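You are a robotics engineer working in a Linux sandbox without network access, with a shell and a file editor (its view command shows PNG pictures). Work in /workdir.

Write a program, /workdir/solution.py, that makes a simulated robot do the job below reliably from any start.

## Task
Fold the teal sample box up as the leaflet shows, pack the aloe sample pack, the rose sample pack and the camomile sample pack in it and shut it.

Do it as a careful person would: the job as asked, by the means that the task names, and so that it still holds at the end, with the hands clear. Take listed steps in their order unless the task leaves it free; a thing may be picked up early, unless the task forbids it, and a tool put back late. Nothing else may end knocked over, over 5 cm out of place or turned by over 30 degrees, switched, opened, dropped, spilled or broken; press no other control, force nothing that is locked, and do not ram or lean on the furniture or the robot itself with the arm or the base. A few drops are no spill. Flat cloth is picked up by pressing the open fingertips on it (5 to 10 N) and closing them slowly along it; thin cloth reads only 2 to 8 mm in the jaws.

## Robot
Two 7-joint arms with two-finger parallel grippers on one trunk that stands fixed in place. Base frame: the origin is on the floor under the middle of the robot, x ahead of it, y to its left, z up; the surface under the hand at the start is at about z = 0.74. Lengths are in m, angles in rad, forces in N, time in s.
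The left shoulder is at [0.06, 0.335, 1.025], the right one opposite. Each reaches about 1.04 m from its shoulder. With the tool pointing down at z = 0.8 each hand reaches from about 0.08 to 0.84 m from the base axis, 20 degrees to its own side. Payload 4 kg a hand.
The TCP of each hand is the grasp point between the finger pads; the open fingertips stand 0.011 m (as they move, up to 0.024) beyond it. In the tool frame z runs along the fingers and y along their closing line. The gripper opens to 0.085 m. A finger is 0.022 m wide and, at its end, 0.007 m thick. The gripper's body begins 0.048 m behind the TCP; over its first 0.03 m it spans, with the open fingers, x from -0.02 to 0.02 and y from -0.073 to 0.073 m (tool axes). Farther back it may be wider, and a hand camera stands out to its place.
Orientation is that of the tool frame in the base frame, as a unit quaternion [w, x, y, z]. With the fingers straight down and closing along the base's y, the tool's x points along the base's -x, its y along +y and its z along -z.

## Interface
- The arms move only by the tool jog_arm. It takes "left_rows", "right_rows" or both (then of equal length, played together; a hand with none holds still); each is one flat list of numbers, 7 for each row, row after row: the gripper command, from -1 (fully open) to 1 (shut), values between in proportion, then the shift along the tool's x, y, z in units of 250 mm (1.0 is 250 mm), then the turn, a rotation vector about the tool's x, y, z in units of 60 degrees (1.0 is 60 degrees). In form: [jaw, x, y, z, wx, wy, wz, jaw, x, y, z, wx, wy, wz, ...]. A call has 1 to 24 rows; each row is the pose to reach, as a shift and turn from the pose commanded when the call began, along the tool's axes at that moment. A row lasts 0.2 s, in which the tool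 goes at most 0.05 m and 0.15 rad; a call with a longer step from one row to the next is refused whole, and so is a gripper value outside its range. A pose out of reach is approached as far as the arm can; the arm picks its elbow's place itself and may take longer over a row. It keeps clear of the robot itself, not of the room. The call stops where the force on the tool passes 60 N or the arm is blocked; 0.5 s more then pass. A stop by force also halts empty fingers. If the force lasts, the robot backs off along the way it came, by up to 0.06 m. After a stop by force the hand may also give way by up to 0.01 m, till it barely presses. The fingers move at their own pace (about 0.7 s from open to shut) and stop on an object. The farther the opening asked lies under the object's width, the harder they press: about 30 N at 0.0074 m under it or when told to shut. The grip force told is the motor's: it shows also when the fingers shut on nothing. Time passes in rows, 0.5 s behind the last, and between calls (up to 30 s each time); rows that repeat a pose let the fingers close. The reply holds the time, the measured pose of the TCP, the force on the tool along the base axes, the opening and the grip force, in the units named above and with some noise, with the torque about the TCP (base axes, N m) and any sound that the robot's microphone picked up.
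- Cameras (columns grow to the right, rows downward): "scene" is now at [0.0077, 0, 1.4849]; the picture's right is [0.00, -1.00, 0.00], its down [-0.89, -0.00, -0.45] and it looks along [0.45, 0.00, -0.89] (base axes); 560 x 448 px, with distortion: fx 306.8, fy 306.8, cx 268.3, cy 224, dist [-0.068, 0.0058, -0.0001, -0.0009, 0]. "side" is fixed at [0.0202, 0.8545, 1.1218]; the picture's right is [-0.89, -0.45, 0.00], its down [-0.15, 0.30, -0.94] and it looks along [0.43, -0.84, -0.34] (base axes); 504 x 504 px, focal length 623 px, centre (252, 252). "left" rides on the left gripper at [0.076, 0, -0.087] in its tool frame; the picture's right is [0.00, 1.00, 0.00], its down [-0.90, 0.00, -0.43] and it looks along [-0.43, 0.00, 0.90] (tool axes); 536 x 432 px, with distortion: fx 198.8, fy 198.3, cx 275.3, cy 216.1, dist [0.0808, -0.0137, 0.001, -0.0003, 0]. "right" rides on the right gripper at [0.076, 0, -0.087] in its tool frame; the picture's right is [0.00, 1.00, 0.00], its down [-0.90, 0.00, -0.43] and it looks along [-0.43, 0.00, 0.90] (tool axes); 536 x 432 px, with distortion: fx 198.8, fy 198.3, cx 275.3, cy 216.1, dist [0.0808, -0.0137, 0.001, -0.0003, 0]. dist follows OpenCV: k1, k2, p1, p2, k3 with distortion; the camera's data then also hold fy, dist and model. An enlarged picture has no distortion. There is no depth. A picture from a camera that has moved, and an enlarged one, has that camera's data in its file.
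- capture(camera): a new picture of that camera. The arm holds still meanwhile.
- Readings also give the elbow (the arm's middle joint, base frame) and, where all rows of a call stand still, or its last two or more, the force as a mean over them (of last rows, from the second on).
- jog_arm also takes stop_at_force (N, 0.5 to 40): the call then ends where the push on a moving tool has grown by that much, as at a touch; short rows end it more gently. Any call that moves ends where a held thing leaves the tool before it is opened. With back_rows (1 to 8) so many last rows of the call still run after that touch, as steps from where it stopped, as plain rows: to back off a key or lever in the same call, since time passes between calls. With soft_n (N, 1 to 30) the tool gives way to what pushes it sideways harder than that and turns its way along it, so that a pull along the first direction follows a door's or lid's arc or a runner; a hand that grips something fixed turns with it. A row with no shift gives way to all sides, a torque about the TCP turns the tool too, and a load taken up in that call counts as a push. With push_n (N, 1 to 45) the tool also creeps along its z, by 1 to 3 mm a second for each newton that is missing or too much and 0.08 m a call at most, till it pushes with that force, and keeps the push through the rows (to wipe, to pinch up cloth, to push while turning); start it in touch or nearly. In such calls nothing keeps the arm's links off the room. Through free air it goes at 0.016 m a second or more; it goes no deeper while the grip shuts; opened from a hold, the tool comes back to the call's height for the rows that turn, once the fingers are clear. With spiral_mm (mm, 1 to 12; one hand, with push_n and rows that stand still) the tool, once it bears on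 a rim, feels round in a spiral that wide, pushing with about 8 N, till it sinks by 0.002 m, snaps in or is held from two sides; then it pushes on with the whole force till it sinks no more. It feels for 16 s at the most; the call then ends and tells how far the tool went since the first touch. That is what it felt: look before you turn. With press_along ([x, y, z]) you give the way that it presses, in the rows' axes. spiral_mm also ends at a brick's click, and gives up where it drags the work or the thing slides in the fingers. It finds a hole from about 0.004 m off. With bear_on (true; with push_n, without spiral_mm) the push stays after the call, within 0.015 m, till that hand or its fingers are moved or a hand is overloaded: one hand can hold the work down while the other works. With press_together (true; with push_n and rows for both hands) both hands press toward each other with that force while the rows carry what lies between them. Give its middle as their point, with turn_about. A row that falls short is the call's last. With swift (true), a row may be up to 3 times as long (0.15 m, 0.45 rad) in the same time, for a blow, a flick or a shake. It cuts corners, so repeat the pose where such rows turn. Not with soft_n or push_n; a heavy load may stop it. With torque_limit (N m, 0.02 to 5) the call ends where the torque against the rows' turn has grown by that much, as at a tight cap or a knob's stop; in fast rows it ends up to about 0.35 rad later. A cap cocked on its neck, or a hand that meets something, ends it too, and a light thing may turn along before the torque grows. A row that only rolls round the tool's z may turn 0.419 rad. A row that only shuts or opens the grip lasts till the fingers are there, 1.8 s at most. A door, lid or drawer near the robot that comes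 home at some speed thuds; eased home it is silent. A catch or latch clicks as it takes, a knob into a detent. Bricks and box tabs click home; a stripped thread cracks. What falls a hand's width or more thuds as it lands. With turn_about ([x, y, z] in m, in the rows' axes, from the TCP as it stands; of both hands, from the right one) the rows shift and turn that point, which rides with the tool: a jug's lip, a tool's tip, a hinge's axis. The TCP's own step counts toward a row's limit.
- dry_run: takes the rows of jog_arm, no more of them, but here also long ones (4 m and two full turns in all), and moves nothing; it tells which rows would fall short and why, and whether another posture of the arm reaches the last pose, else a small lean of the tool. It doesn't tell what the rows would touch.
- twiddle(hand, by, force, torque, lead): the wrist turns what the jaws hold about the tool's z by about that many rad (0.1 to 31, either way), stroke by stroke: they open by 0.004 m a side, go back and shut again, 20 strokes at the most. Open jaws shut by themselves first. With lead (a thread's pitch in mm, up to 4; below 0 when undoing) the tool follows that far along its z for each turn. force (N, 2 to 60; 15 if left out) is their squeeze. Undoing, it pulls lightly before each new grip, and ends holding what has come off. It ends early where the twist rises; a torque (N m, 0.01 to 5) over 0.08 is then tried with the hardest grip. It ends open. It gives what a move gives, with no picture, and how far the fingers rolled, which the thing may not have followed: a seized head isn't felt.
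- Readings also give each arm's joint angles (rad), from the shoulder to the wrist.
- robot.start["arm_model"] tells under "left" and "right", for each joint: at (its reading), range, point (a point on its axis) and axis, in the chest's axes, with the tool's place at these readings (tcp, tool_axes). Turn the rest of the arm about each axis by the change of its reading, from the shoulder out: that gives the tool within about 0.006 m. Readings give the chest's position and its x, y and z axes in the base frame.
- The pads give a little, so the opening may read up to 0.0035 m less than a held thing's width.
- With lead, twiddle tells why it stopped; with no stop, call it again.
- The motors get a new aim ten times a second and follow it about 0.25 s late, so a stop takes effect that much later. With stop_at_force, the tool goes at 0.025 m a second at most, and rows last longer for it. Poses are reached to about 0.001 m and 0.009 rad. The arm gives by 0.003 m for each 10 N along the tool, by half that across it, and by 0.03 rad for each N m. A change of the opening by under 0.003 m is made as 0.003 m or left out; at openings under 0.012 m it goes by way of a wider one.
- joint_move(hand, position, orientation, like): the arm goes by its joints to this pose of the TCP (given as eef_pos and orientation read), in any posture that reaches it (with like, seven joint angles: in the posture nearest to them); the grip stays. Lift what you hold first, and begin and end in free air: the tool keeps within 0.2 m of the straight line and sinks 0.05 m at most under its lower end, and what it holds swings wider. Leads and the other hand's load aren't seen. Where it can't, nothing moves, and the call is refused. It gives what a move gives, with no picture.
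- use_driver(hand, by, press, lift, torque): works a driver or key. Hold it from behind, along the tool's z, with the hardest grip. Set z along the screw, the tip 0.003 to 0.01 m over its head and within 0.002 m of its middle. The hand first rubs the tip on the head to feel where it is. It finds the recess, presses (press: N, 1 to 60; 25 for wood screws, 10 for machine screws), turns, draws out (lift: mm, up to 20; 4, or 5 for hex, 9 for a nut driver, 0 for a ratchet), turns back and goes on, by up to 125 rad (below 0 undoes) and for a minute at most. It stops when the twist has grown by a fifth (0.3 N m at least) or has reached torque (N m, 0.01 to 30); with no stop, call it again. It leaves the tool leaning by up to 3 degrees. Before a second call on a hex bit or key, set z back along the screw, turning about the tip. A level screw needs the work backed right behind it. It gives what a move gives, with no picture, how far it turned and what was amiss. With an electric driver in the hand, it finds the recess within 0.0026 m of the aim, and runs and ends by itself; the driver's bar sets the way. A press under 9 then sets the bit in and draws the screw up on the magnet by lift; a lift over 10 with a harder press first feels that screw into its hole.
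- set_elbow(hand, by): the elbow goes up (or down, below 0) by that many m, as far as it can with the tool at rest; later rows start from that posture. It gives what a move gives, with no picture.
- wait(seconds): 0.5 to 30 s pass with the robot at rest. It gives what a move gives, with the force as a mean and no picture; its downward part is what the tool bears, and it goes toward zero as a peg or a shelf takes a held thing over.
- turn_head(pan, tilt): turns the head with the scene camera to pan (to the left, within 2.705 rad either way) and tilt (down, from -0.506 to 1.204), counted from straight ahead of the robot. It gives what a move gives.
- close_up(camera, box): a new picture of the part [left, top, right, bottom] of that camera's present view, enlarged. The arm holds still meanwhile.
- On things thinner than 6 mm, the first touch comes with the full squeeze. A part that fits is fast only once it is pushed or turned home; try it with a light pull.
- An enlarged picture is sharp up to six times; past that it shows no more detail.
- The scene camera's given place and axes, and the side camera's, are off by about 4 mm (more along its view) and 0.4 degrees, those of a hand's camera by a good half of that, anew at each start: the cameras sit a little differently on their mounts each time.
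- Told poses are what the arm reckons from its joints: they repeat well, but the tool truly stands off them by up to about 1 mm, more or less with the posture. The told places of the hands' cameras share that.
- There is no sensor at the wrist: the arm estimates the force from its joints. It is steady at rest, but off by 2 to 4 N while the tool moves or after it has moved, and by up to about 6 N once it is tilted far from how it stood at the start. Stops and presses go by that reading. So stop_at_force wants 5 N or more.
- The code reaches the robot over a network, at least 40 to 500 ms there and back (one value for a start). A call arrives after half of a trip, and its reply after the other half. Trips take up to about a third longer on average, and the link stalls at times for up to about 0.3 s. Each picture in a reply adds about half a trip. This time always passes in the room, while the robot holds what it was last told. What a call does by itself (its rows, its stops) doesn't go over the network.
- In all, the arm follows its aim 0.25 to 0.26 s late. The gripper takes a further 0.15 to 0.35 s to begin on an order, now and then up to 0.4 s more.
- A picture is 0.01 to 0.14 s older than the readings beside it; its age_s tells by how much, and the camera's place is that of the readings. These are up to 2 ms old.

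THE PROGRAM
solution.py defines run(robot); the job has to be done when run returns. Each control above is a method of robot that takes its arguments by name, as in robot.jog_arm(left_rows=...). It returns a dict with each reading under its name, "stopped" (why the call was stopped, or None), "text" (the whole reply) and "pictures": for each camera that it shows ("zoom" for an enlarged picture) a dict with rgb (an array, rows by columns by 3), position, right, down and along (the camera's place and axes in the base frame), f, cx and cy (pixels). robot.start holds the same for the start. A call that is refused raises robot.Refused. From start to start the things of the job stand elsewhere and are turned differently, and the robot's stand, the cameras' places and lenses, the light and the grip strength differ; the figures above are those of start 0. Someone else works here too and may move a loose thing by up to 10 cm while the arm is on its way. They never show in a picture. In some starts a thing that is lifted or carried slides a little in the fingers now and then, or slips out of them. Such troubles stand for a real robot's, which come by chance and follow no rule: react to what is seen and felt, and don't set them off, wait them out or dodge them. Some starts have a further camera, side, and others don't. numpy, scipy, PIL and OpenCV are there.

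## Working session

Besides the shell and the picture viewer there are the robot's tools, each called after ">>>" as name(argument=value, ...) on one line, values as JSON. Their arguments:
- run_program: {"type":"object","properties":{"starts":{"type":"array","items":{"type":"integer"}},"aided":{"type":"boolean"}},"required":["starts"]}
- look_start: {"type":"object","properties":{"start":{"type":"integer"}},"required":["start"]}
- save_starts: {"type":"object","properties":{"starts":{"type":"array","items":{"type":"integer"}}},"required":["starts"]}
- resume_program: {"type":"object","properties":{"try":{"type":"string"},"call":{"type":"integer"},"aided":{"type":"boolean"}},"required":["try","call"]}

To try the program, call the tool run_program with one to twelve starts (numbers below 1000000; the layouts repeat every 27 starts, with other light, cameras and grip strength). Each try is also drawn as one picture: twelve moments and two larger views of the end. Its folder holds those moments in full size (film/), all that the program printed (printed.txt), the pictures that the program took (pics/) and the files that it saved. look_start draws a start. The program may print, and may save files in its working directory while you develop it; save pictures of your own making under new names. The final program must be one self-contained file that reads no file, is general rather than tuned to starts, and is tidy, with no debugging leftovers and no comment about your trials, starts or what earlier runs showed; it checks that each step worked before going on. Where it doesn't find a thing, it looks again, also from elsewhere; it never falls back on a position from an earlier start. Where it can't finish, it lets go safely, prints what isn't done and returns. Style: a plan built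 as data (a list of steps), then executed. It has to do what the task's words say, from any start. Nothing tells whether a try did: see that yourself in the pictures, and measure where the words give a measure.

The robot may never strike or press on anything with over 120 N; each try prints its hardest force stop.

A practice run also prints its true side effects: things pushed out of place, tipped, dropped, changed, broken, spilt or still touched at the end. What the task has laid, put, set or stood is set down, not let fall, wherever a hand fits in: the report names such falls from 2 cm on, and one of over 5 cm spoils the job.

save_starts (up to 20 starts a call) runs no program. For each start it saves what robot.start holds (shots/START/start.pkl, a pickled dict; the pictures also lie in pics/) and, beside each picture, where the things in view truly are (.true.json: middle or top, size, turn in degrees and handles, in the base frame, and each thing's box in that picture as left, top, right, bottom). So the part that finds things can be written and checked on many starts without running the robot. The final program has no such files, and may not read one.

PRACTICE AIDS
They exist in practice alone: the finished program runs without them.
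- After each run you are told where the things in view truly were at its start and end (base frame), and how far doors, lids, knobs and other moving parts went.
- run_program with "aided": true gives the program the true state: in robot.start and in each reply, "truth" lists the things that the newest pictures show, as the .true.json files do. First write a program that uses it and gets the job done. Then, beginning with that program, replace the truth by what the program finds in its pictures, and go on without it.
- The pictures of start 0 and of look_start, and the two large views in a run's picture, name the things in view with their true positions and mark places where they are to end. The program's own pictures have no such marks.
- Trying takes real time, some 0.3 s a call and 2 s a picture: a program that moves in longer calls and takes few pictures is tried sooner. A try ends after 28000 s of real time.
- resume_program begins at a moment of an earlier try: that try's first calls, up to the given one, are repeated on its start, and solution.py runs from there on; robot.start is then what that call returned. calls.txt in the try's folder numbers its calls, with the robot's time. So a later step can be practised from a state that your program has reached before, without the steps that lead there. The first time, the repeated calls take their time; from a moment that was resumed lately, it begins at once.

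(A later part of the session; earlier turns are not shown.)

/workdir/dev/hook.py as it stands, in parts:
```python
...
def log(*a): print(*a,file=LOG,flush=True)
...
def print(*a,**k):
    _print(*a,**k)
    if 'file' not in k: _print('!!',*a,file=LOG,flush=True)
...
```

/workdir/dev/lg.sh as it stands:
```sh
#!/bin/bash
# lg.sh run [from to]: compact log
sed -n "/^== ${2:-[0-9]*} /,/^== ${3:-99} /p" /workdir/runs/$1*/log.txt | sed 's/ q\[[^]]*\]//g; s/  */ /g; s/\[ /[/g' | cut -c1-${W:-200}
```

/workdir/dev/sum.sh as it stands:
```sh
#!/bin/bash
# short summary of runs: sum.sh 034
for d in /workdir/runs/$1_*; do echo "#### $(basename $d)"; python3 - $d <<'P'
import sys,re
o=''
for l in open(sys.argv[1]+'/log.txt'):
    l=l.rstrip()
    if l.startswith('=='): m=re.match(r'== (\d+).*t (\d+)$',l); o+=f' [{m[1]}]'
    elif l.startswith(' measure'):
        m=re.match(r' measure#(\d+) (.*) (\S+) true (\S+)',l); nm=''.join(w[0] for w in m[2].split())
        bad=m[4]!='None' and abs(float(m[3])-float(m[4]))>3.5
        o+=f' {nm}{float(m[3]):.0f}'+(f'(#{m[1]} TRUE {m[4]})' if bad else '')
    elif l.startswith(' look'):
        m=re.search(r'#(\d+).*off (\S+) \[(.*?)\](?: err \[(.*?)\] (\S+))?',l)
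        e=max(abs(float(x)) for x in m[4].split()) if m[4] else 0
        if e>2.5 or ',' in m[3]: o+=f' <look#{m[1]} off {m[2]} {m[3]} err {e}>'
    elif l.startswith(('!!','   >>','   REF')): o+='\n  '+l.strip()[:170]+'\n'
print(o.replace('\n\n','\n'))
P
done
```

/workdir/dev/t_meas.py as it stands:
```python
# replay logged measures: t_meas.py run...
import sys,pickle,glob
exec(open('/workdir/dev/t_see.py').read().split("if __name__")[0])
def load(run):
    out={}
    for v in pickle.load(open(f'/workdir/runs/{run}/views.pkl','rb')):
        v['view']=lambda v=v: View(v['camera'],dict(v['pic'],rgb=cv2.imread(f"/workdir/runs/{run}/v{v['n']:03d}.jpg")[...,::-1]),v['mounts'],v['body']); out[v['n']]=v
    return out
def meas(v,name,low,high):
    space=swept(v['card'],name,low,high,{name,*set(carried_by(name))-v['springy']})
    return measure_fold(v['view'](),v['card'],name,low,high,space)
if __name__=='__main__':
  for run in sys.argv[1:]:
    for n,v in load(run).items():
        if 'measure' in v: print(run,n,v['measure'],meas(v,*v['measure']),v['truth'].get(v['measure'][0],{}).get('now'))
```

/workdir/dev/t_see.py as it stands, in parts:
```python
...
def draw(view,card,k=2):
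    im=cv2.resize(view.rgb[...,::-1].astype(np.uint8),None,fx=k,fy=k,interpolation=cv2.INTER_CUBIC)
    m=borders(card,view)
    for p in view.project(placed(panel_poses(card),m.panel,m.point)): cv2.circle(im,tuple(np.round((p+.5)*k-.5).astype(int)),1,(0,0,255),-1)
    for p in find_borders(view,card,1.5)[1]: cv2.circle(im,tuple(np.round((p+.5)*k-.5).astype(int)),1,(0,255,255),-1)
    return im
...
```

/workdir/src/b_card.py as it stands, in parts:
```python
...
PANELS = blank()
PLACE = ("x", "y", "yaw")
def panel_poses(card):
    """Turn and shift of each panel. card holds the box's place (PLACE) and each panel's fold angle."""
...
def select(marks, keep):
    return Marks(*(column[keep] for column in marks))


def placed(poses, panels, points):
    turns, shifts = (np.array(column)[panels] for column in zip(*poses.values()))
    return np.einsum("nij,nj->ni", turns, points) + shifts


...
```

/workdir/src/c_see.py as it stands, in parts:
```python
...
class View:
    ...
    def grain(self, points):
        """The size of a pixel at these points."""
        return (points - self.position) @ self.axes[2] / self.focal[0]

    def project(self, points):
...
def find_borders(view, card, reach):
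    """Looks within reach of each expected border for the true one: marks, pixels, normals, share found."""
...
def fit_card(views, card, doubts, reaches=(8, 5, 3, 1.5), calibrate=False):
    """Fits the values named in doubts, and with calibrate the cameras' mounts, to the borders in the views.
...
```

>>> run_program(starts=[24,3,14,8,6], aided=true)

```text
start 24: the program ran to its end; ended at 633 s after 256 calls; force stops 0; side effects: none; picture: runs/036_start24/film.png
truly, at the start (base frame, m): teal sample box middle [0.353, 0.048, 0.741], turned -26.0 degrees; aloe sample pack middle [0.264, -0.233, 0.752], turned -111.0 degrees; teal sample box inside top [0.354, 0.05, 0.743], turned -26.0 degrees; rose sample pack middle [0.405, -0.225, 0.752], turned -88.0 degrees; camomile sample pack middle [0.534, -0.215, 0.752], turned -108.0 degrees; sample box leaflet middle [0.718, 0.127, 0.873], turned -100.0 degrees; teal sample box right back ear middle [0.514, 0.094, 0.741], turned to 0.0 degrees (shut 90.0, open 0.0); teal sample box right side middle [0.467, -0.006, 0.741], turned to 0.0 degrees (shut 90.0, open 0.0); teal sample box right lid wing middle [0.553, 0.197, 0.741], turned to 0.0 degrees (shut 90.0, open 0.0); teal sample box back wall middle [0.401, 0.148, 0.741], turned to -0.0 degrees (shut 90.0, open 0.0); teal sample box lid middle [0.447, 0.244, 0.741], turned to 0.0 degrees (shut 90.0, open 0.0); teal sample box right front ear middle [0.418, -0.108, 0.741], turned to -0.0 degrees (shut 90.0, open 0.0); teal sample box front wall middle [0.305, -0.052, 0.741], turned to -0.0 degrees (shut 90.0, open 0.0); teal sample box lid flap middle [0.49, 0.336, 0.741], turned to 0.0 degrees (shut 90.0, open 0.0); teal sample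 box left back ear middle [0.287, 0.202, 0.741], turned to 0.0 degrees (shut 90.0, open 0.0); teal sample box wall top middle [0.293, -0.078, 0.741], turned to -0.0 degrees (shut 90.0, open 0.0)
truly, at the end (base frame, m): teal sample box middle [0.435, 0.122, 0.741], turned -2.0 degrees; aloe sample pack middle [0.404, 0.086, 0.754]; teal sample box inside top [0.435, 0.124, 0.743], turned -2.0 degrees; rose sample pack middle [0.408, 0.163, 0.754]; camomile sample pack middle [0.49, 0.124, 0.754]; teal sample box wall top middle [0.433, 0.039, 0.791], turned to 87.5 degrees (shut 90.0, open 0.0); teal sample box front wall middle [0.432, 0.036, 0.766], turned to 89.4 degrees (shut 90.0, open 0.0); teal sample box inner wall middle [0.433, 0.043, 0.767], turned to 91.7 degrees (shut 90.0, open 0.0); teal sample box lid flap middle [0.433, 0.047, 0.766], turned to 85.8 degrees (shut 90.0, open 0.0); teal sample box back wall middle [0.438, 0.21, 0.766], turned to 87.5 degrees (shut 90.0, open 0.0); teal sample box right front ear middle [0.505, 0.037, 0.766], turned to 89.6 degrees (shut 90.0, open 0.0); teal sample box left front ear middle [0.36, 0.042, 0.766], turned to 89.6 degrees (shut 90.0, open 0.0); teal sample box left back ear middle [0.364, 0.208, 0.766], turned to 89.4 degrees (shut 90.0, open 0.0); teal sample box right back ear middle [0.512, 0.203, 0.766], turned to 89.4 degrees (shut 90.0, open 0.0); teal sample box lid middle [0.436, 0.13, 0.788], turned to 93.9 degrees (shut 90.0, open 0.0); teal sample box left side middle [0.334, 0.126, 0.766], turned to 89.6 degrees (shut 90.0, open 0.0)
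truly, parts that move: teal sample box right back ear turns from 90 (shut) to 0 (open) degrees: 0 at the start, -46.2 to 150.6 on the way, 89.4 at the end; teal sample box right side turns from 90 (shut) to 0 (open) degrees: 0 at the start, 0 to 151.5 on the way, 89.6 at the end; teal sample box right lid wing turns from 90 (shut) to 0 (open) degrees: 0 at the start, -0.1 to 152.8 on the way, 87.8 at the end; teal sample box back wall turns from 90 (shut) to 0 (open) degrees: -0 at the start, -0 to 90.6 on the way, 87.5 at the end; teal sample box lid turns from 90 (shut) to 0 (open) degrees: 0 at the start, -2.9 to 93.9 on the way, 93.9 at the end; teal sample box right front ear turns from 90 (shut) to 0 (open) degrees: -0 at the start, -46.2 to 126.5 on the way, 89.6 at the end; teal sample box front wall turns from 90 (shut) to 0 (open) degrees: -0 at the start, -0 to 90.6 on the way, 89.4 at the end; teal sample box lid flap turns from 90 (shut) to 0 (open) degrees: 0 at the start, -5.3 to 96.9 on the way, 85.8 at the end
Not right yet: slide the blank to the bench's edge
done to 21

start 3: the program ran to its end; ended at 536 s after 247 calls; force stops 0; side effects: none; picture: runs/036_start3/film.png
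truly, at the start (base frame, m): teal sample box middle [0.511, 0.306, 0.741], turned 25.0 degrees; aloe sample pack middle [0.348, -0.114, 0.752], turned -91.0 degrees; teal sample box inside top [0.51, 0.308, 0.743], turned 25.0 degrees; rose sample pack middle [0.433, -0.08, 0.752], turned -70.0 degrees; camomile sample pack middle [0.597, 0.004, 0.752], turned -125.0 degrees; teal sample box back wall middle [0.464, 0.407, 0.741], turned to -0.0 degrees (shut 90.0, open 0.0); teal sample box right back ear middle [0.579, 0.459, 0.741], turned to 0.0 degrees (shut 90.0, open 0.0); teal sample box left back ear middle [0.35, 0.354, 0.741], turned to 0.0 degrees (shut 90.0, open 0.0); teal sample box lid middle [0.42, 0.503, 0.741], turned to 0.0 degrees (shut 90.0, open 0.0); teal sample box right side middle [0.626, 0.359, 0.741], turned to 0.0 degrees (shut 90.0, open 0.0); teal sample box left side middle [0.396, 0.253, 0.741], turned to 0.0 degrees (shut 90.0, open 0.0); teal sample box left front ear middle [0.444, 0.151, 0.741], turned to -0.0 degrees (shut 90.0, open 0.0); teal sample box right lid wing middle [0.524, 0.555, 0.741], turned to 0.0 degrees (shut 90.0, open 0.0); teal sample box left lid wing middle [0.313, 0.457, 0.741], turned to 0.0 degrees (shut 90.0, open 0.0); teal sample box front wall middle [0.558, 0.205, 0.741], turned to -0.0 degrees (shut 90.0, open 0.0); teal sample box wall top middle [0.569, 0.18, 0.741], turned to -0.0 degrees (shut 90.0, open 0.0)
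truly, at the end (base frame, m): teal sample box middle [0.439, 0.193, 0.741], turned 0.0 degrees; aloe sample pack middle [0.413, 0.156, 0.754]; teal sample box inside top [0.439, 0.195, 0.743], turned 0.0 degrees; rose sample pack middle [0.409, 0.232, 0.754]; camomile sample pack middle [0.497, 0.196, 0.754]; teal sample box wall top middle [0.439, 0.109, 0.791], turned to 87.3 degrees (shut 90.0, open 0.0); teal sample box front wall middle [0.439, 0.106, 0.766], turned to 89.4 degrees (shut 90.0, open 0.0); teal sample box inner wall middle [0.439, 0.113, 0.767], turned to 91.8 degrees (shut 90.0, open 0.0); teal sample box back wall middle [0.438, 0.281, 0.766], turned to 87.5 degrees (shut 90.0, open 0.0); teal sample box lid flap middle [0.439, 0.118, 0.764], turned to 85.2 degrees (shut 90.0, open 0.0); teal sample box right front ear middle [0.511, 0.11, 0.766], turned to 89.6 degrees (shut 90.0, open 0.0); teal sample box left front ear middle [0.367, 0.109, 0.766], turned to 89.6 degrees (shut 90.0, open 0.0); teal sample box left back ear middle [0.364, 0.276, 0.766], turned to 89.4 degrees (shut 90.0, open 0.0); teal sample box right back ear middle [0.512, 0.277, 0.766], turned to 89.4 degrees (shut 90.0, open 0.0); teal sample box lid middle [0.439, 0.2, 0.788], turned to 94.5 degrees (shut 90.0, open 0.0); teal sample box right side middle [0.54, 0.193, 0.766], turned to 89.8 degrees (shut 90.0, open 0.0)
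truly, parts that move: teal sample box back wall turns from 90 (shut) to 0 (open) degrees: -0 at the start, -0.1 to 90.6 on the way, 87.5 at the end; teal sample box right back ear turns from 90 (shut) to 0 (open) degrees: 0 at the start, -41.7 to 151.2 on the way, 89.4 at the end; teal sample box left back ear turns from 90 (shut) to 0 (open) degrees: 0 at the start, -27.9 to 138.9 on the way, 89.4 at the end; teal sample box lid turns from 90 (shut) to 0 (open) degrees: 0 at the start, -2.6 to 94.5 on the way, 94.5 at the end; teal sample box right side turns from 90 (shut) to 0 (open) degrees: 0 at the start, 0 to 150.4 on the way, 89.8 at the end; teal sample box left side turns from 90 (shut) to 0 (open) degrees: 0 at the start, 0 to 146.9 on the way, 89.6 at the end; teal sample box left front ear turns from 90 (shut) to 0 (open) degrees: -0 at the start, -28 to 133.8 on the way, 89.6 at the end; teal sample box right lid wing turns from 90 (shut) to 0 (open) degrees: 0 at the start, 0 to 158.9 on the way, 89.8 at the end
done to 21

start 14: the program ran to its end; ended at 615 s after 244 calls; force stops 0; side effects: none; picture: runs/036_start14/film.png
truly, at the start (base frame, m): teal sample box middle [0.54, 0.194, 0.741], turned -27.0 degrees; aloe sample pack middle [0.368, -0.053, 0.752], turned -93.0 degrees; teal sample box inside top [0.541, 0.196, 0.743], turned -27.0 degrees; rose sample pack middle [0.476, -0.107, 0.752], turned -107.0 degrees; camomile sample pack middle [0.593, -0.13, 0.752], turned -102.0 degrees; teal sample box left side middle [0.428, 0.252, 0.741], turned to 0.0 degrees (shut 90.0, open 0.0); teal sample box left back ear middle [0.479, 0.35, 0.741], turned to 0.0 degrees (shut 90.0, open 0.0); teal sample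 box back wall middle [0.591, 0.293, 0.741], turned to -0.0 degrees (shut 90.0, open 0.0); teal sample box left front ear middle [0.377, 0.152, 0.741], turned to -0.0 degrees (shut 90.0, open 0.0); teal sample box front wall middle [0.49, 0.095, 0.741], turned to -0.0 degrees (shut 90.0, open 0.0); teal sample box wall top middle [0.477, 0.07, 0.741], turned to -0.0 degrees (shut 90.0, open 0.0); teal sample box right side middle [0.653, 0.137, 0.741], turned to 0.0 degrees (shut 90.0, open 0.0); teal sample box inner wall middle [0.465, 0.046, 0.741], turned to -0.0 degrees (shut 90.0, open 0.0); teal sample box left lid wing middle [0.537, 0.443, 0.741], turned to 0.0 degrees (shut 90.0, open 0.0); teal sample box lid middle [0.639, 0.388, 0.741], turned to 0.0 degrees (shut 90.0, open 0.0); teal sample box right back ear middle [0.703, 0.236, 0.741], turned to 0.0 degrees (shut 90.0, open 0.0)
truly, at the end (base frame, m): teal sample box middle [0.448, 0.129, 0.741], turned -2.0 degrees; aloe sample pack middle [0.419, 0.091, 0.754]; teal sample box inside top [0.448, 0.131, 0.743], turned -2.0 degrees; rose sample pack middle [0.424, 0.167, 0.754]; camomile sample pack middle [0.507, 0.126, 0.754]; teal sample box wall top middle [0.445, 0.045, 0.791], turned to 84.7 degrees (shut 90.0, open 0.0); teal sample box front wall middle [0.445, 0.042, 0.766], turned to 89.4 degrees (shut 90.0, open 0.0); teal sample box inner wall middle [0.445, 0.049, 0.767], turned to 94.5 degrees (shut 90.0, open 0.0); teal sample box back wall middle [0.451, 0.217, 0.766], turned to 87.5 degrees (shut 90.0, open 0.0); teal sample box lid flap middle [0.445, 0.054, 0.766], turned to 85.8 degrees (shut 90.0, open 0.0); teal sample box right front ear middle [0.517, 0.043, 0.766], turned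 to 89.6 degrees (shut 90.0, open 0.0); teal sample box left front ear middle [0.373, 0.048, 0.766], turned to 89.6 degrees (shut 90.0, open 0.0); teal sample box left back ear middle [0.377, 0.215, 0.766], turned to 89.4 degrees (shut 90.0, open 0.0); teal sample box right back ear middle [0.525, 0.21, 0.766], turned to 89.4 degrees (shut 90.0, open 0.0); teal sample box lid middle [0.448, 0.136, 0.788], turned to 93.9 degrees (shut 90.0, open 0.0); teal sample box right lid wing middle [0.544, 0.13, 0.769], turned to 93.6 degrees (shut 90.0, open 0.0)
truly, parts that move: teal sample box left side turns from 90 (shut) to 0 (open) degrees: 0 at the start, 0 to 147.6 on the way, 89.6 at the end; teal sample box left back ear turns from 90 (shut) to 0 (open) degrees: 0 at the start, -30.5 to 124.9 on the way, 89.4 at the end; teal sample box back wall turns from 90 (shut) to 0 (open) degrees: -0 at the start, -0 to 90.6 on the way, 87.5 at the end; teal sample box left front ear turns from 90 (shut) to 0 (open) degrees: -0 at the start, -30.6 to 134 on the way, 89.6 at the end; teal sample box front wall turns from 90 (shut) to 0 (open) degrees: -0 at the start, -0 to 90.6 on the way, 89.4 at the end; teal sample box wall top turns from 90 (shut) to 0 (open) degrees: -0 at the start, -0 to 98.7 on the way, 84.7 at the end; teal sample box right side turns from 90 (shut) to 0 (open) degrees: 0 at the start, 0 to 149.9 on the way, 90 at the end; teal sample box inner wall turns from 90 (shut) to 0 (open) degrees: -0 at the start, -0 to 108.8 on the way, 94.5 at the end
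Not right yet: slide the blank to the bench's edge
done to 21

start 8: the program ran to its end; ended at 606 s after 305 calls; force stops 0; side effects: none; picture: runs/036_start8/film.png
truly, at the start (base frame, m): teal sample box middle [0.421, 0.189, 0.741], turned 23.0 degrees; aloe sample pack middle [0.256, -0.181, 0.752], turned -98.0 degrees; teal sample box inside top [0.421, 0.191, 0.743], turned 23.0 degrees; rose sample pack middle [0.419, -0.098, 0.752], turned -91.0 degrees; camomile sample pack middle [0.517, -0.138, 0.752], turned -127.0 degrees; teal sample box right side middle [0.537, 0.239, 0.741], turned to 0.0 degrees (shut 90.0, open 0.0); teal sample box right front ear middle [0.582, 0.136, 0.741], turned to -0.0 degrees (shut 90.0, open 0.0); teal sample box right back ear middle [0.493, 0.341, 0.741], turned to 0.0 degrees (shut 90.0, open 0.0); sample box leaflet middle [0.74, 0.158, 0.873], turned -102.0 degrees; teal sample box front wall middle [0.466, 0.087, 0.741], turned to -0.0 degrees (shut 90.0, open 0.0); teal sample box back wall middle [0.377, 0.291, 0.741], turned to -0.0 degrees (shut 90.0, open 0.0); teal sample box wall top middle [0.477, 0.062, 0.741], turned to -0.0 degrees (shut 90.0, open 0.0); teal sample box inner wall middle [0.488, 0.037, 0.741], turned to -0.0 degrees (shut 90.0, open 0.0); teal sample box left side middle [0.306, 0.139, 0.741], turned to 0.0 degrees (shut 90.0, open 0.0); teal sample box right lid wing middle [0.44, 0.438, 0.741], turned to 0.0 degrees (shut 90.0, open 0.0); teal sample box left front ear middle [0.35, 0.036, 0.741], turned to -0.0 degrees (shut 90.0, open 0.0)
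truly, at the end (base frame, m): teal sample box middle [0.431, 0.118, 0.741], turned 0.0 degrees; aloe sample pack middle [0.398, 0.081, 0.754]; teal sample box inside top [0.431, 0.12, 0.743], turned 0.0 degrees; rose sample pack middle [0.4, 0.157, 0.754]; camomile sample pack middle [0.488, 0.115, 0.754]; teal sample box wall top middle [0.431, 0.035, 0.791], turned to 88.9 degrees (shut 90.0, open 0.0); teal sample box front wall middle [0.431, 0.031, 0.766], turned to 89.4 degrees (shut 90.0, open 0.0); teal sample box inner wall middle [0.431, 0.039, 0.767], turned to 90.3 degrees (shut 90.0, open 0.0); teal sample box lid flap middle [0.431, 0.043, 0.765], turned to 85.3 degrees (shut 90.0, open 0.0); teal sample box back wall middle [0.43, 0.206, 0.766], turned to 87.5 degrees (shut 90.0, open 0.0); teal sample box right front ear middle [0.503, 0.035, 0.766], turned to 89.6 degrees (shut 90.0, open 0.0); teal sample box left front ear middle [0.359, 0.035, 0.766], turned to 89.6 degrees (shut 90.0, open 0.0); teal sample box left back ear middle [0.356, 0.201, 0.766], turned to 89.4 degrees (shut 90.0, open 0.0); teal sample box right back ear middle [0.504, 0.202, 0.766], turned to 89.4 degrees (shut 90.0, open 0.0); teal sample box lid middle [0.431, 0.125, 0.788], turned to 94.4 degrees (shut 90.0, open 0.0); teal sample box right side middle [0.532, 0.119, 0.766], turned to 90.2 degrees (shut 90.0, open 0.0)
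truly, parts that move: teal sample box right side turns from 90 (shut) to 0 (open) degrees: 0 at the start, 0 to 152.7 on the way, 90.2 at the end; teal sample box right front ear turns from 90 (shut) to 0 (open) degrees: -0 at the start, -50.9 to 127.1 on the way, 89.6 at the end; teal sample box right back ear turns from 90 (shut) to 0 (open) degrees: 0 at the start, -50.9 to 151.2 on the way, 89.4 at the end; teal sample box front wall turns from 90 (shut) to 0 (open) degrees: -0 at the start, -0 to 90.6 on the way, 89.4 at the end; teal sample box back wall turns from 90 (shut) to 0 (open) degrees: -0 at the start, -0 to 90.6 on the way, 87.5 at the end; teal sample box wall top turns from 90 (shut) to 0 (open) degrees: -0 at the start, -0 to 98.7 on the way, 88.9 at the end; teal sample box inner wall turns from 90 (shut) to 0 (open) degrees: -0 at the start, -0 to 108.8 on the way, 90.3 at the end; teal sample box left side turns from 90 (shut) to 0 (open) degrees: 0 at the start, 0 to 157.4 on the way, 90.1 at the end
Not right yet: slide the blank to the bench's edge
Not right yet: slide the blank to the bench's edge
Not right yet: fold the near side up
Not right yet: fold the near side up
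done to 21

start 6: the program ran to its end; ended at 510 s after 236 calls; force stops 0; side effects: none; picture: runs/036_start6/film.png
truly, at the start (base frame, m): teal sample box middle [0.59, 0.086, 0.741], turned -5.0 degrees; aloe sample pack middle [0.447, -0.202, 0.752], turned -97.0 degrees; teal sample box inside top [0.59, 0.087, 0.743], turned -5.0 degrees; rose sample pack middle [0.536, -0.171, 0.752], turned -98.0 degrees; camomile sample pack middle [0.659, -0.203, 0.752], turned -113.0 degrees; teal sample box left side middle [0.464, 0.096, 0.741], turned to 0.0 degrees (shut 90.0, open 0.0); teal sample box left back ear middle [0.473, 0.206, 0.741], turned to 0.0 degrees (shut 90.0, open 0.0); teal sample box back wall middle [0.599, 0.197, 0.741], turned to -0.0 degrees (shut 90.0, open 0.0); teal sample box left front ear middle [0.455, -0.016, 0.741], turned to -0.0 degrees (shut 90.0, open 0.0); teal sample box front wall middle [0.581, -0.025, 0.741], turned to -0.0 degrees (shut 90.0, open 0.0); teal sample box wall top middle [0.578, -0.053, 0.741], turned to -0.0 degrees (shut 90.0, open 0.0); teal sample box left lid wing middle [0.492, 0.315, 0.741], turned to 0.0 degrees (shut 90.0, open 0.0); teal sample box lid middle [0.608, 0.302, 0.741], turned to 0.0 degrees (shut 90.0, open 0.0); teal sample box right side middle [0.716, 0.075, 0.741], turned to 0.0 degrees (shut 90.0, open 0.0); teal sample box inner wall middle [0.576, -0.08, 0.741], turned to -0.0 degrees (shut 90.0, open 0.0); teal sample box right back ear middle [0.725, 0.186, 0.741], turned to 0.0 degrees (shut 90.0, open 0.0)
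truly, at the end (base frame, m): teal sample box middle [0.485, 0.122, 0.741], turned 0.0 degrees; aloe sample pack middle [0.454, 0.08, 0.754]; teal sample box inside top [0.485, 0.124, 0.743], turned 0.0 degrees; rose sample pack middle [0.455, 0.16, 0.754]; camomile sample pack middle [0.539, 0.117, 0.754]; teal sample box wall top middle [0.485, 0.039, 0.791], turned to 86.0 degrees (shut 90.0, open 0.0); teal sample box front wall middle [0.485, 0.035, 0.766], turned to 89.4 degrees (shut 90.0, open 0.0); teal sample box inner wall middle [0.485, 0.042, 0.767], turned to 93.2 degrees (shut 90.0, open 0.0); teal sample box lid flap middle [0.485, 0.047, 0.766], turned to 85.7 degrees (shut 90.0, open 0.0); teal sample box back wall middle [0.485, 0.21, 0.766], turned to 87.5 degrees (shut 90.0, open 0.0); teal sample box right front ear middle [0.557, 0.039, 0.766], turned to 89.6 degrees (shut 90.0, open 0.0); teal sample box left front ear middle [0.412, 0.039, 0.766], turned to 89.6 degrees (shut 90.0, open 0.0); teal sample box left back ear middle [0.411, 0.206, 0.766], turned to 89.4 degrees (shut 90.0, open 0.0); teal sample box right back ear middle [0.559, 0.205, 0.766], turned to 89.4 degrees (shut 90.0, open 0.0); teal sample box lid middle [0.485, 0.129, 0.788], turned to 94.0 degrees (shut 90.0, open 0.0); teal sample box right side middle [0.586, 0.122, 0.766], turned to 89.7 degrees (shut 90.0, open 0.0)
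truly, parts that move: teal sample box left side turns from 90 (shut) to 0 (open) degrees: 0 at the start, 0 to 148.5 on the way, 89.8 at the end; teal sample box left back ear turns from 90 (shut) to 0 (open) degrees: 0 at the start, -34.2 to 151.5 on the way, 89.4 at the end; teal sample box back wall turns from 90 (shut) to 0 (open) degrees: -0 at the start, -0.1 to 90.6 on the way, 87.5 at the end; teal sample box left front ear turns from 90 (shut) to 0 (open) degrees: -0 at the start, -34.3 to 134.4 on the way, 89.6 at the end; teal sample box front wall turns from 90 (shut) to 0 (open) degrees: -0 at the start, -0 to 90.6 on the way, 89.4 at the end; teal sample box wall top turns from 90 (shut) to 0 (open) degrees: -0 at the start, -0 to 98.7 on the way, 86 at the end; teal sample box left lid wing turns from 90 (shut) to 0 (open) degrees: 0 at the start, 0 to 157.2 on the way, 88.7 at the end; teal sample box lid turns from 90 (shut) to 0 (open) degrees: 0 at the start, -2.3 to 94 on the way, 94 at the end
done to 21
```

```bash
cd /workdir && dev/sum.sh 036
```

```text
#### 036_start14
 [0] [1]
  !! Not right yet: slide the blank to the bench's edge
 [2] ns87 nfe-18 nbe-16 [3] fs58
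  >> ['stopped in row 3 (right hand): the held thing left the tool; the commanded pose is now the measured one']
 fs80 ffe-52 fbe-31(#79 TRUE -25.7) <look#80 off 9.4 0.96 err 2.9> [4] <look#82 off 0.3 0.96 err 3.0> <look#84 off 0.0 0.96 err 3.0> nfe76 [5] <look#93 off 0.4 0.94 err 2.7> ffe79 [6] fw50 <look#107 off 3.0 0.97 err 2.8> [7] [8]
  >> ['heard: click, click']
 [9] [10] nbe93 [11] fbe94 [12] bw36 [13] fw59 [14] nw60 [15]
  >> ['stopped in row 17 (left hand): the held thing left the tool; the commanded pose is now the measured one']
 bw5 nw92 [16] bw0 fw96 [17] bw36 f48 [18] [19] [20] [21] bw38 <look#243 off 8.2 0.9 err 3.1> l96
  !! done to 21

#### 036_start24
 [0] [1]
  !! Not right yet: slide the blank to the bench's edge
 [2] ns88 nfe-19 nbe-16 [3] fs59
  >> ['stopped in row 2 (right hand): the held thing left the tool; the commanded pose is now the measured one']
 fs87 ffe-33(#90 TRUE -28.1) fbe-30 [4] nfe78 [5] ffe78 [6] fw52 [7] [8]
  >> ['heard: click, click']
 [9] [10] nbe92 [11] fbe92 [12] bw38 [13] fw62 [14] nw58 [15]
  >> ['stopped in row 16 (left hand): the held thing left the tool; the commanded pose is now the measured one']
 bw4 nw84(#179 TRUE 88.6) [16] bw0 fw89 [17] bw36 f48 [18] [19] [20] [21] bw38 l98(#256 TRUE 93.9)
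  !! done to 21

#### 036_start3
 [0] [1] <look#19 off 47.8 0.37, 0.99, 0.94 err 0.7> [2] <look#43 off 5.7 0.72, 0.82, 0.73 err 1.1> ns86 nfe-15 nbe-12 [3] fs59
  >> ['stopped in row 3 (right hand): the held thing left the tool; the commanded pose is now the measured one']
 fs70 ffe22 fbe-28 [4] nfe77 [5] ffe78 [6] fw50 [7] [8]
  >> ['heard: click, click']
 [9] <look#124 off 2.4 0.74, 0.75, 0.74 err 2.0> [10] nbe95 [11] fbe94 [12] bw36 [13] fw58 [14] nw58 [15] bw1 nw86(#168 TRUE 89.1) [16] bw-0 fw92 [17] bw36 f49 [18] [19] [20] [21] bw36 <look#246 off 1.4 0.65, 0.77, 0.78 err 1.3> l96
  !! done to 21

#### 036_start6
 [0] [1] [2] ns88 nfe-20 nbe-19 [3] fs58
  >> ['stopped in row 3 (right hand): the held thing left the tool; the commanded pose is now the measured one']
 fs84 ffe-26(#71 TRUE -19.5) fbe-22 [4] nfe78 [5] ffe77 [6] fw50 [7] [8]
  >> ['heard: click, click']
 [9] [10] nbe92 [11] fbe94 [12] bw36 [13] fw59 [14] nw58 [15] bw2 nw88 [16] bw0 fw89 [17] bw36 f48 [18] [19] [20] [21] bw36 l98
  !! done to 21

#### 036_start8
 [0] [1] <look#19 off 47.2 0.24, 0.98, 0.93 err 0.8>
  !! Not right yet: slide the blank to the bench's edge
  !! Not right yet: slide the blank to the bench's edge
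 [2] ns75 nfe-18 nbe-16
  !! Not right yet: fold the near side up
 ns80 nfe-46(#93 TRUE -29.7) nbe-28
  !! Not right yet: fold the near side up
 ns94 nfe-38 nbe-36 [3] <look#130 off 8.6 0.66, 0.75, 0.66 err 0.2> fs56
  >> ['stopped in row 2 (right hand): the held thing left the tool; the commanded pose is now the measured one']
 fs77 ffe-38(#139 TRUE -26.9) fbe-28 [4] nfe78 [5] ffe78 [6] fw50 [7] [8]
  >> ['heard: click, click']
 [9] [10] nbe95 [11] fbe93 [12] bw35 [13] fw59 [14] nw57 [15] bw2 nw88(#228 TRUE 91.9) [16] bw1 fw92 [17] bw36 f46 [18] [19] [20] [21] bw36 l98
  !! done to 21
```

```bash
cd /workdir; for s in 24 14 8 3; do echo "# $s"; dev/lg.sh 036_start$s 1 2 | grep "look\|!!" | sed 's/ off.*//; s/ look//' | tr '\n' ' '; echo; done; dev/lg.sh 036_start8 1 2 | sed -n 20,50p | cut -c1-120; grep -h "pack " runs/036_start8/log.txt | cut -c1-150
```

```text
# 24
#14 [352.3 47.2 -25.6] #17 [355.4 107.4 -25.1] #19 [331.3 121.6 -8. ] #21 [329.6 121.2 -3.6] #24 [326.9 120. -2.9] #27 [329.6 121.5 -2. ] #29 [332.4 121.8 -1.2] #31 [332.4 121.7 -1.2] #33 [332.4 121.7 -1.2] #35 [330.6 119.5 -0.7] !! Not right yet: slide the blank to the bench's edge #37 [330.5 119.5 -0.7] #40 [331.1 120.2 -0.6] #42 [332.6 120.8 -0.4] #44 [333.5 121. -0.2] #46 [335. 120.5 -0.2] 
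# 14
#14 [541.4 193. -27. ] #17 [544. 230.8 -26.7] #19 [444. 239. -5.7] #21 [433.7 237. -1.8] #23 [431.2 236. -1.4] !! Not right yet: slide the blank to the bench's edge #25 [431.2 236. -1.4] #28 [433.1 237.2 -1. ] #30 [433.8 237.4 -0.7] #32 [434.8 236.7 -0.7] 
# 8
#14 [420.9 189.3 23.5] #19 [361.2 189.2 9.3] #21 [340.9 190.9 3.5] #24 [336.5 190.2 3. ] #27 [336.7 190.2 2.8] #29 [336.2 190.9 2.2] #31 [334. 191.2 1.2] #33 [334. 191.2 1.2] #35 [334.3 190.8 0.6] #37 [336.4 190.3 0.4] !! Not right yet: slide the blank to the bench's edge #39 [336.3 190.2 0.4] #42 [336.5 190.3 0.4] #44 [335. 191.2 0.5] #46 [333.7 191.6 0.5] #48 [332.6 191.6 0.3] #50 [328.4 191.2 -0.1] !! Not right yet: slide the blank to the bench's edge #52 [328.5 191.3 -0.1] #55 [329.5 191.9 -0.3] #57 [331.5 192.1 -0.2] #59 [333. 191.2 -0.1] 
# 3
#14 [510.9 305.6 24.9] #19 [460.3 304.4 10.1] #21 [442.4 305.2 4.2] #24 [438.7 304.8 3.9] #27 [434.3 235.5 0.7] #29 [432.9 224.4 0.2] #31 [432.4 221.3 0.1] 
 look#33 [334. 191.2 1.2] off 4.1 [0.92] err [-1. 0.2] 0.2 
 go#34 t52 l [32.5 219.2 26. ] F[-10 3 22] g0.0/21 | r [5.6 -43.2 29.6] F[2 1 6] g0.0/21
 look#35 [334.3 190.8 0.6] off 3.2 [0.93] err [-0.7 -0.2] -0.4 
 go#36 t54 l [36.7 217.1 88.3] F[-1 -1 -1] g0.0/22 | r [0.4 -43.6 96.2] F[0 1 1] g0.0/18
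 look#37 [336.4 190.3 0.4] off 2.6 [0.92] err [-0.6 0.3] 0.4 
!! Not right yet: slide the blank to the bench's edge
 go#38 t55 l [20.3 221.7 67.7] F[-2 -1 0] g0.0/22 | r [20. -42.9 68.9] F[0 0 0] g0.0/18
 look#39 [336.3 190.2 0.4] off 0.1 [0.92] err [-0.7 0.2] 0.4 
 go#40 t57 l [20.5 221.2 27.6] F[-1 -1 -1] g0.0/22 | r [19.8 -43.1 29.2] F[-1 1 0] g0.0/21
 go#41 t59 l [23.1 221.1 26.4] F[2 -2 4] g0.0/22 | r [24.2 -43.7 28.8] F[1 -4 17] g0.0/21
 look#42 [336.5 190.3 0.4] off 4.8 [0.93] err [-0.5 0.3] 0.4 
 go#43 t62 l [20.1 222. 26.5] F[2 0 4] g0.0/22 | r [22.4 -42.8 29. ] F[4 -4 15] g0.0/21
 look#44 [335. 191.2 0.5] off 3.6 [0.94] err [-1. 0.2] -0.5 
 go#45 t64 l [18.7 222.5 26.4] F[2 1 5] g0.0/22 | r [20.6 -42.5 29.1] F[5 -2 15] g0.0/21
 look#46 [333.7 191.6 0.5] off 2.5 [0.94] err [-1.3 -0.4] 0.5 
 go#47 t67 l [18.4 222.1 26.5] F[0 3 6] g0.0/22 | r [18.6 -42.6 29. ] F[6 -1 14] g0.0/21
 look#48 [332.6 191.6 0.3] off 1.3 [0.94] err [-1.4 -0.4] 0.3 
 go#49 t69 l [19. 220.1 94.6] F[0 0 -2] g0.0/22 | r [10.3 -44.3 89.8] F[0 -1 0] g0.0/18
 look#50 [328.4 191.2 -0.1] off 4.8 [0.94] err [-0.6 0.2] -0.1 
!! Not right yet: slide the blank to the bench's edge
 go#51 t70 l [20.7 221.1 68.2] F[-1 -1 -1] g0.0/23 | r [19.9 -43. 69.3] F[1 0 0] g0.0/18
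 look#52 [328.5 191.3 -0.1] off 0.1 [0.94] err [-0.5 0.3] -0.1 
 go#53 t72 l [21.1 221.4 28.2] F[-2 1 -1] g0.0/22 | r [20. -42.7 29.3] F[1 1 1] g0.0/18
 go#54 t74 l [19.5 222.3 26.3] F[-4 2 4] g0.0/22 | r [16.7 -42. 28.8] F[-6 -4 19] g0.0/21
 look#55 [329.5 191.9 -0.3] off 3.6 [0.94] err [-0.5 -0.1] -0.3 
 go#56 t76 l [22.1 221.7 26.5] F[-2 2 4] g0.0/22 | r [19. -41.6 29. ] F[-6 -2 17] g0.0/21
 look#57 [331.5 192.1 -0.2] off 1.9 [0.93] err [-0.5 0.1] -0.2 
 go#58 t78 l [22.6 218.5 94.7] F[-1 -2 0] g0.0/22 | r [23.6 -45.2 89.4] F[-1 0 0] g0.0/18
 look#59 [333. 191.2 -0.1] off 1.9 [0.93] err [-1. 0.2] -0.1 
== 2 fold the near side up call 59 t 78
   pack aloe scene None true [0.256, -0.181, 0.752] -98.0
   pack rose scene (array([416.7, -98.4]), 89, array([54.1, 97.4])) true [0.419, -0.098, 0.752] -91.0
   pack camomile scene (array([ 511.8, -142.9]), 53, array([56.5, 87.2])) true [0.517, -0.138, 0.752] -127.0
   pack aloe scene (array([ 253.4, -180.8]), 82, array([52.4, 95.9])) true [0.256, -0.181, 0.752] -98.0
   pack rose scene (array([416.6, -98.4]), 88, array([54. , 96.5])) true [0.419, -0.098, 0.752] -91.0
   pack camomile scene (array([ 514.3, -139.6]), 54, array([55.9, 97. ])) true [0.517, -0.138, 0.752] -127.0
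== 18 pack the camomile sample pack call 246 t 480
   pack camomile scene (array([ 514.6, -139.2]), 54, array([56.2, 97.6])) true [0.517, -0.138, 0.752] -127.0
   pack camomile right (array([ 516.5, -136.2]), 52, array([ 51.9, 100.2])) true [0.517, -0.138, 0.752] -127.0
   pack camomile scene (array([486.5, 116.8]), 92, array([96.4, 56.7])) true [0.487, 0.117, 0.754] None
== 19 pack the aloe sample pack call 260 t 507
   pack aloe scene (array([ 253.1, -180.8]), 82, array([52., 96.])) true [0.256, -0.181, 0.752] -98.0
   pack aloe right (array([ 254.7, -178.9]), 82, array([51.5, 95.5])) true [0.256, -0.181, 0.752] -98.0
   pack aloe scene (array([398.3,  82.6]), 1, array([ 50.7, 102.4])) true [0.399, 0.082, 0.754] None
== 20 pack the rose sample pack call 273 t 532
   pack rose scene (array([416.6, -98.6]), 88, array([54.3, 97.4])) true [0.419, -0.098, 0.752] -91.0
   pack rose right (array([417.1, -96.1]), 90, array([51., 97.])) true [0.419, -0.098, 0.752] -91.0
   pack rose scene (array([397.3, 156.9]), 180, array([101.,  51.])) true [0.399, 0.157, 0.754] None
```

```bash
cd /workdir && cat >> dev/t_meas.py <<'E'
def show(items,cols=3,k=1,out='/tmp/m.png',fit=False):
    ims=[]
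    for run,n in items:
        v=load(run)[n]; V=v['view'](); card=v['card']
        if 'measure' in v: card={**card,v['measure'][0]:meas(v,*v['measure'])}
        elif fit: card,_=fit_card([V],card,{**dict.fromkeys(PLACE,30),**dict.fromkeys(sorted(v['springy']),5)})
        im=draw(V,card,k); cv2.putText(im,f"{run} {n} {v.get('measure','')}",(3,14),0,.5,(0,255,255),1); ims.append(cv2.resize(im,(int(560*k),int(448*k))))
    while len(ims)%cols: ims.append(ims[0]*0)
    cv2.imwrite(out,np.vstack([np.hstack(ims[i:i+cols]) for i in range(0,len(ims),cols)]))
E
python3 - <<'E'
s=open('/workdir/dev/t_meas.py').read(); a,b=s.split("\nif __name__=='__main__':\n"); b,c=b.split("def show"); open('/workdir/dev/t_meas.py','w').write(a+"\ndef show"+c+"if __name__=='__main__':\n"+b)
E
grep -h "measure.*far \(side\|front\|back\)" runs/036_start{14,3,8}/log.txt | head -30; grep -h "look#80\|look#107\|look#243" runs/036_start14/log.txt;  grep -h "look#43\|look#124" runs/036_start3/log.txt; grep -h "look#130\|look#95" runs/036_start8/log.txt; cd dev; python3 -c "
from t_meas import *
show([('036_start14',77),('036_start14',80),('036_start3',43),('036_start3',124),('036_start8',130),('036_start8',95)],fit=True)"
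```

```text
 measure#70 far side 57.5 true 57.6
 measure#77 far side 80.0 true None
 measure#78 far front ear -51.5 true None
 measure#79 far back ear -31.0 true -25.7
 measure#94 far front ear 79.0 true 78.7
 measure#138 far back ear 94.0 true 93.9
 measure#69 far side 59.0 true 57.6
 measure#76 far side 70.5 true None
 measure#77 far front ear 22.5 true None
 measure#78 far back ear -28.5 true -25.8
 measure#93 far front ear 78.0 true 78.0
 measure#140 far back ear 93.5 true 92.9
 measure#131 far side 56.0 true 56.1
 measure#138 far side 77.0 true None
 measure#139 far front ear -38.5 true -26.9
 measure#140 far back ear -28.5 true -28.2
 measure#155 far front ear 78.0 true 78.0
 measure#200 far back ear 93.0 true 92.9
 look#80 [443.9 238.7  -0.3] off 9.4 [0.96] err [ 2.9 -1.3] 0.7 near front ear -19/-18, far back ear -28/-26, near back ear -16/-18
 look#107 [445.8 238.2  -0.2] off 3.0 [0.97] err [ 2.8 -0.8] 0.8 far side 92/90, far back ear -28/-26, inner wall 9/10, wall top 50/52, front wall 52/50, far front ear 87/87, near front ear 85/85, near side 85/87
 look#243 [449.2 125.9  -2.1] off 8.2 [0.9] err [ 1.2 -3.1] -0.1 wall top 90/85, back wall 85/88, flap 88/86, near back ear 90/89, far back ear 90/89, lid 92/94, far wing 95/94
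 look#43 [437.8 220.9  -0.1] off 5.7 [0.72, 0.82, 0.73] err [-0.2 -1.1] -0.1 near side 47/47
 look#124 [435.  260.7   0.3] off 2.4 [0.74, 0.75, 0.74] err [-2.  -0.3] -0.7 near back ear -18/-14, far back ear -28/-26
 look#95 [336.  190.9  -0.1] off 1.5 [0.96] err [ 0.  -0.1] -0.1 near front ear -46/-30, near side 78/81, near back ear -27/-30
 look#130 [328.2 193.1   0.1] off 8.6 [0.66, 0.75, 0.66] err [0.2 0.1] 0.1 near side 93/146, far side 59/56, near back ear -34/-37, near front ear -37/-37
```

View /tmp/m.png

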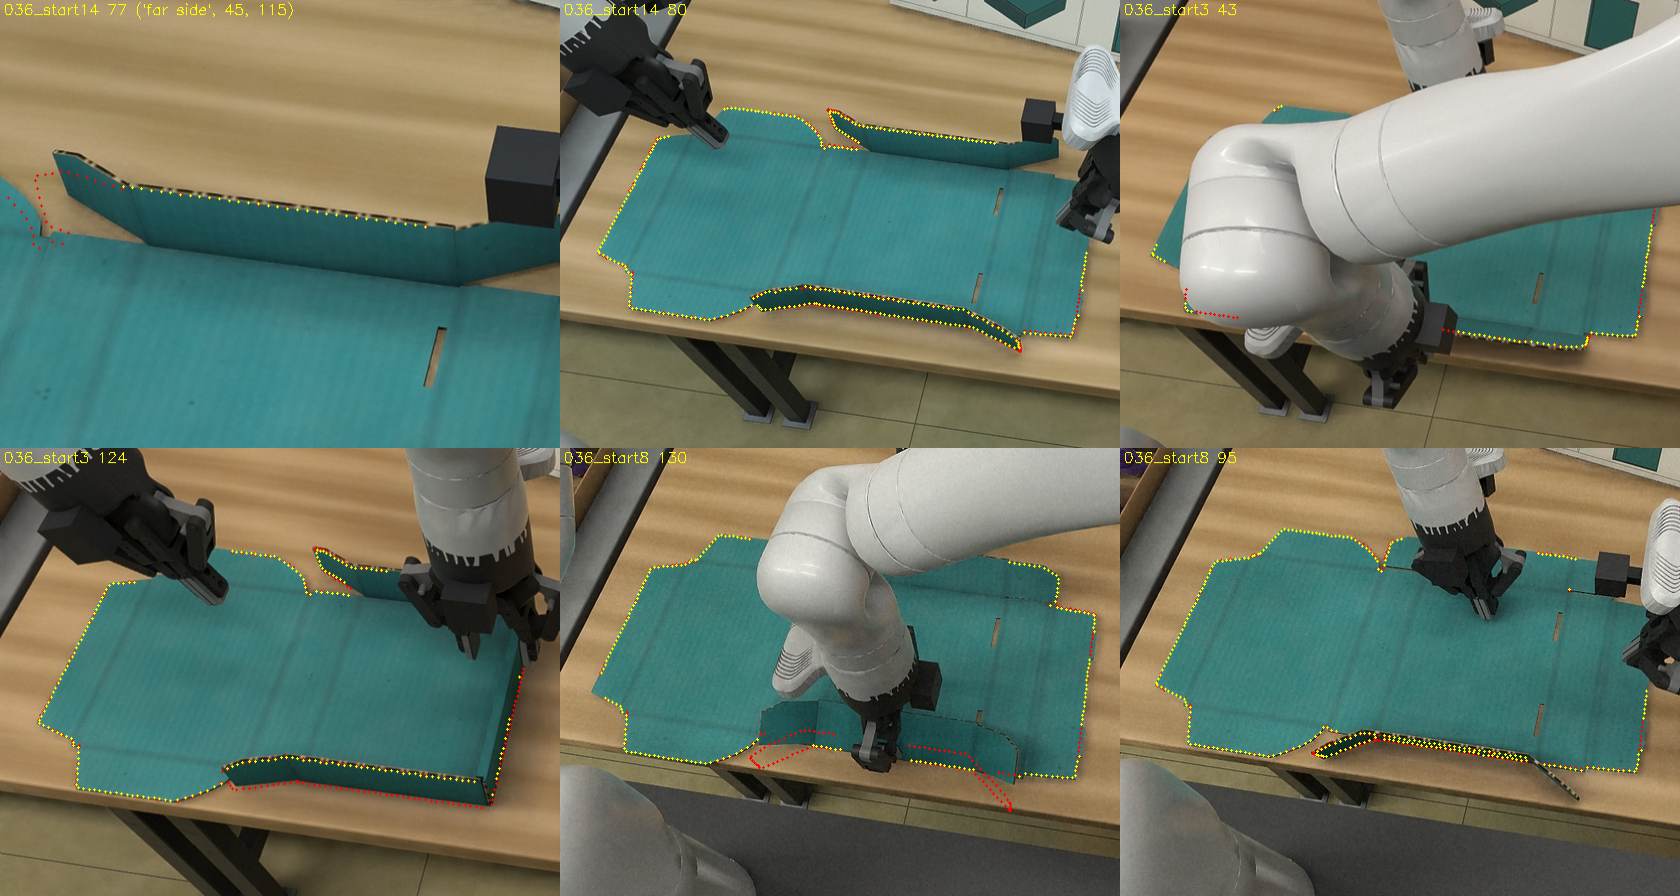

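```bash
cd /workdir && cat > dev/errs.py <<'E'
import sys,re,glob,numpy as np
np.set_printoptions(precision=1,suppress=True,linewidth=200)
for d in sorted(sum((glob.glob(f'/workdir/runs/{a}*') for a in sys.argv[1:]),[])):
    G={}
    for l in open(d+'/log.txt'):
        if l.startswith('=='): st=int(l.split()[1]); g=sum(st>=k for k in(2,4,9,12,18,21))
        m=re.search(r'look#.*err \[(.*?)\] (\S+)',l)
        if m: G.setdefault(g,[]).append([*map(float,m[1].split()),float(m[2])])
    print(d.split('/')[-1].ljust(14),np.array(G[0][0]),'|',*[np.mean(v,0) for v in G.values()])
E
python3 dev/errs.py 034 036
```

```text
034_start20    [ 1.4 -0.5 -0.2] | [ 0.5 -0.9  0.3] [ 1.4 -0.9  0.3] [ 1.8 -0.6  0.2] [-0.2 -0.8 -0.2] [ 0.3 -0.4 -0.4] [ 0.3 -0.8 -0.4] [ 1.5 -1.4 -0.2]
034_start24    [-0.7 -0.6  0.4] | [-1.1 -0.4 -0.2] [-0.1 -0.6 -0. ] [ 1.5 -0.   0.4]
034_start3     [-0.  -0.2 -0.1] | [-0.2 -0.5  0. ]
036_start14    [ 1.4 -1.  -0. ] | [ 0.7 -1.2  0.1] [ 1.6 -1.4  0.4] [ 2.5 -1.5  0.6] [ 1.2 -1.1 -0.2] [ 1.4 -0.9 -0.1] [ 1.4 -0.9 -0.2] [ 1.5 -1.9 -0.1]
036_start24    [-0.7 -0.8  0.4] | [-1.2 -0.6  0. ] [-0.1 -0.6  0.1] [ 0.7 -0.3  0.5] [-0.9 -0.4 -0.2] [-0.3  0.3 -0. ] [ 0.1  0.4 -0.1] [ 1.  -0.4  0.1]
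036_start3     [-0.1 -0.4 -0.1] | [-0.4 -0.5  0. ] [ 0.3 -0.6  0. ] [ 0.7 -0.5  0.1] [-1.5 -0.1 -0. ] [-0.5  0.3 -0.2] [1.6 0.7 0.4] [0.2 0.1 0.5]
036_start6     [ 0.3 -1.2  0.4] | [ 0.3 -1.   0.1] [ 1.2 -1.1  0.1] [ 1.3 -1.3  0.3] [ 0.8 -0.7  0.4] [ 0.8 -0.8  0.2] [ 1.1 -1.3  0. ] [ 1.2 -1.6  0.2]
036_start8     [-0.1  0.3  0.5] | [-0.8  0.1  0.1] [-0.3  0.1 -0. ] [1.  0.2 0.6] [-0.5  0.9  0.1] [-0.3 -0.2 -0.1] [-0.2 -0.6  0.2] [ 0.2 -0.8  0.4]
```

```bash
cd /workdir/dev && cat > t_res.py <<'E'
from t_meas import *
import t_meas
names=list(PANELS); R={}
_b=t_meas.borders
for run in sys.argv[1:]:
    for n,v in load(run).items():
        if v['camera']!='scene' or 'measure' in v or v['card']['far side']<70 or 'box' not in v['truth']: continue
        card=dict(v['card']); card.update({k:t['now'] for k,t in v['truth'].items() if k in card and 'now' in t})
        if card['back wall']>3 or card['far wing']>5: continue
        V=v['view']()
        flat=[names.index(k) for k in ('lid','flap','near wing','far wing','back wall')+(('front wall','inner wall') if card['front wall']<3 else ())]
        t_meas.borders=lambda c,w:(lambda m:select(m,np.isin(m.panel,flat)))(_b(c,w))
        try: card,sh=fit_card([V],card,dict.fromkeys(PLACE,30))
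        except Exception: continue
        t_meas.borders=_b
        if sh<.8: continue
        m,px,nr,_=find_borders(V,card,4); P=placed(panel_poses(card),m.panel,m.point)
        e=((px-V.project(P))*nr).sum(1)*V.grain(P)
        for p,o,x in zip(m.panel,m.outward,e): R.setdefault((names[p],int(card[names[p]]>30),tuple(np.round(o[:2]).astype(int).tolist())),[]).append(x)
for k,v in sorted(R.items()):
    if len(v)>60: print(k,len(v),round(np.median(v),1),round(np.std(v),1))
E
python3 t_res.py 036_start14 036_start24 036_start6
```

```text
('back wall', 0, (1, 0)) 102 -0.6 0.3
('far back ear', 0, (-1, 0)) 89 -2.2 0.7
('far back ear', 0, (0, 1)) 65 -1.6 0.8
('far back ear', 0, (1, 0)) 135 -0.4 1.0
('far front ear', 0, (1, 0)) 65 -0.4 0.9
('far side', 1, (1, 0)) 750 -0.4 0.8
('far wing', 0, (0, 1)) 126 0.1 0.2
('far wing', 0, (1, -1)) 95 -0.4 0.4
('far wing', 0, (1, 0)) 342 -0.1 0.3
('flap', 0, (-1, 0)) 256 -0.1 0.3
('flap', 0, (0, 1)) 1020 -0.1 0.2
('flap', 0, (1, 0)) 234 -0.4 0.3
('front wall', 0, (-1, 0)) 90 0.4 0.3
('front wall', 0, (1, 0)) 77 0.1 0.2
('inner wall', 0, (-1, 0)) 180 -0.4 0.2
('inner wall', 0, (0, -1)) 488 -0.1 1.3
('inner wall', 0, (0, 1)) 62 0.1 0.1
('lid', 0, (1, 0)) 67 -0.1 0.5
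('near back ear', 0, (-1, 0)) 247 -0.5 1.0
('near back ear', 0, (0, 1)) 99 -1.4 0.9
('near back ear', 0, (1, 0)) 281 -1.9 0.8
('near front ear', 0, (-1, 0)) 66 -1.0 0.9
('near front ear', 0, (1, 0)) 94 -1.6 0.6
('near front ear', 1, (-1, 0)) 84 -0.2 0.7
('near side', 1, (-1, 0)) 937 -0.4 1.0
('near side', 1, (1, 0)) 1033 -2.2 0.3
('near wing', 0, (-1, -1)) 139 -0.4 0.5
('near wing', 0, (-1, 0)) 672 -0.1 0.4
('near wing', 0, (0, 1)) 256 0.4 0.3
('wall top', 1, (0, 1)) 187 1.0 1.3
```

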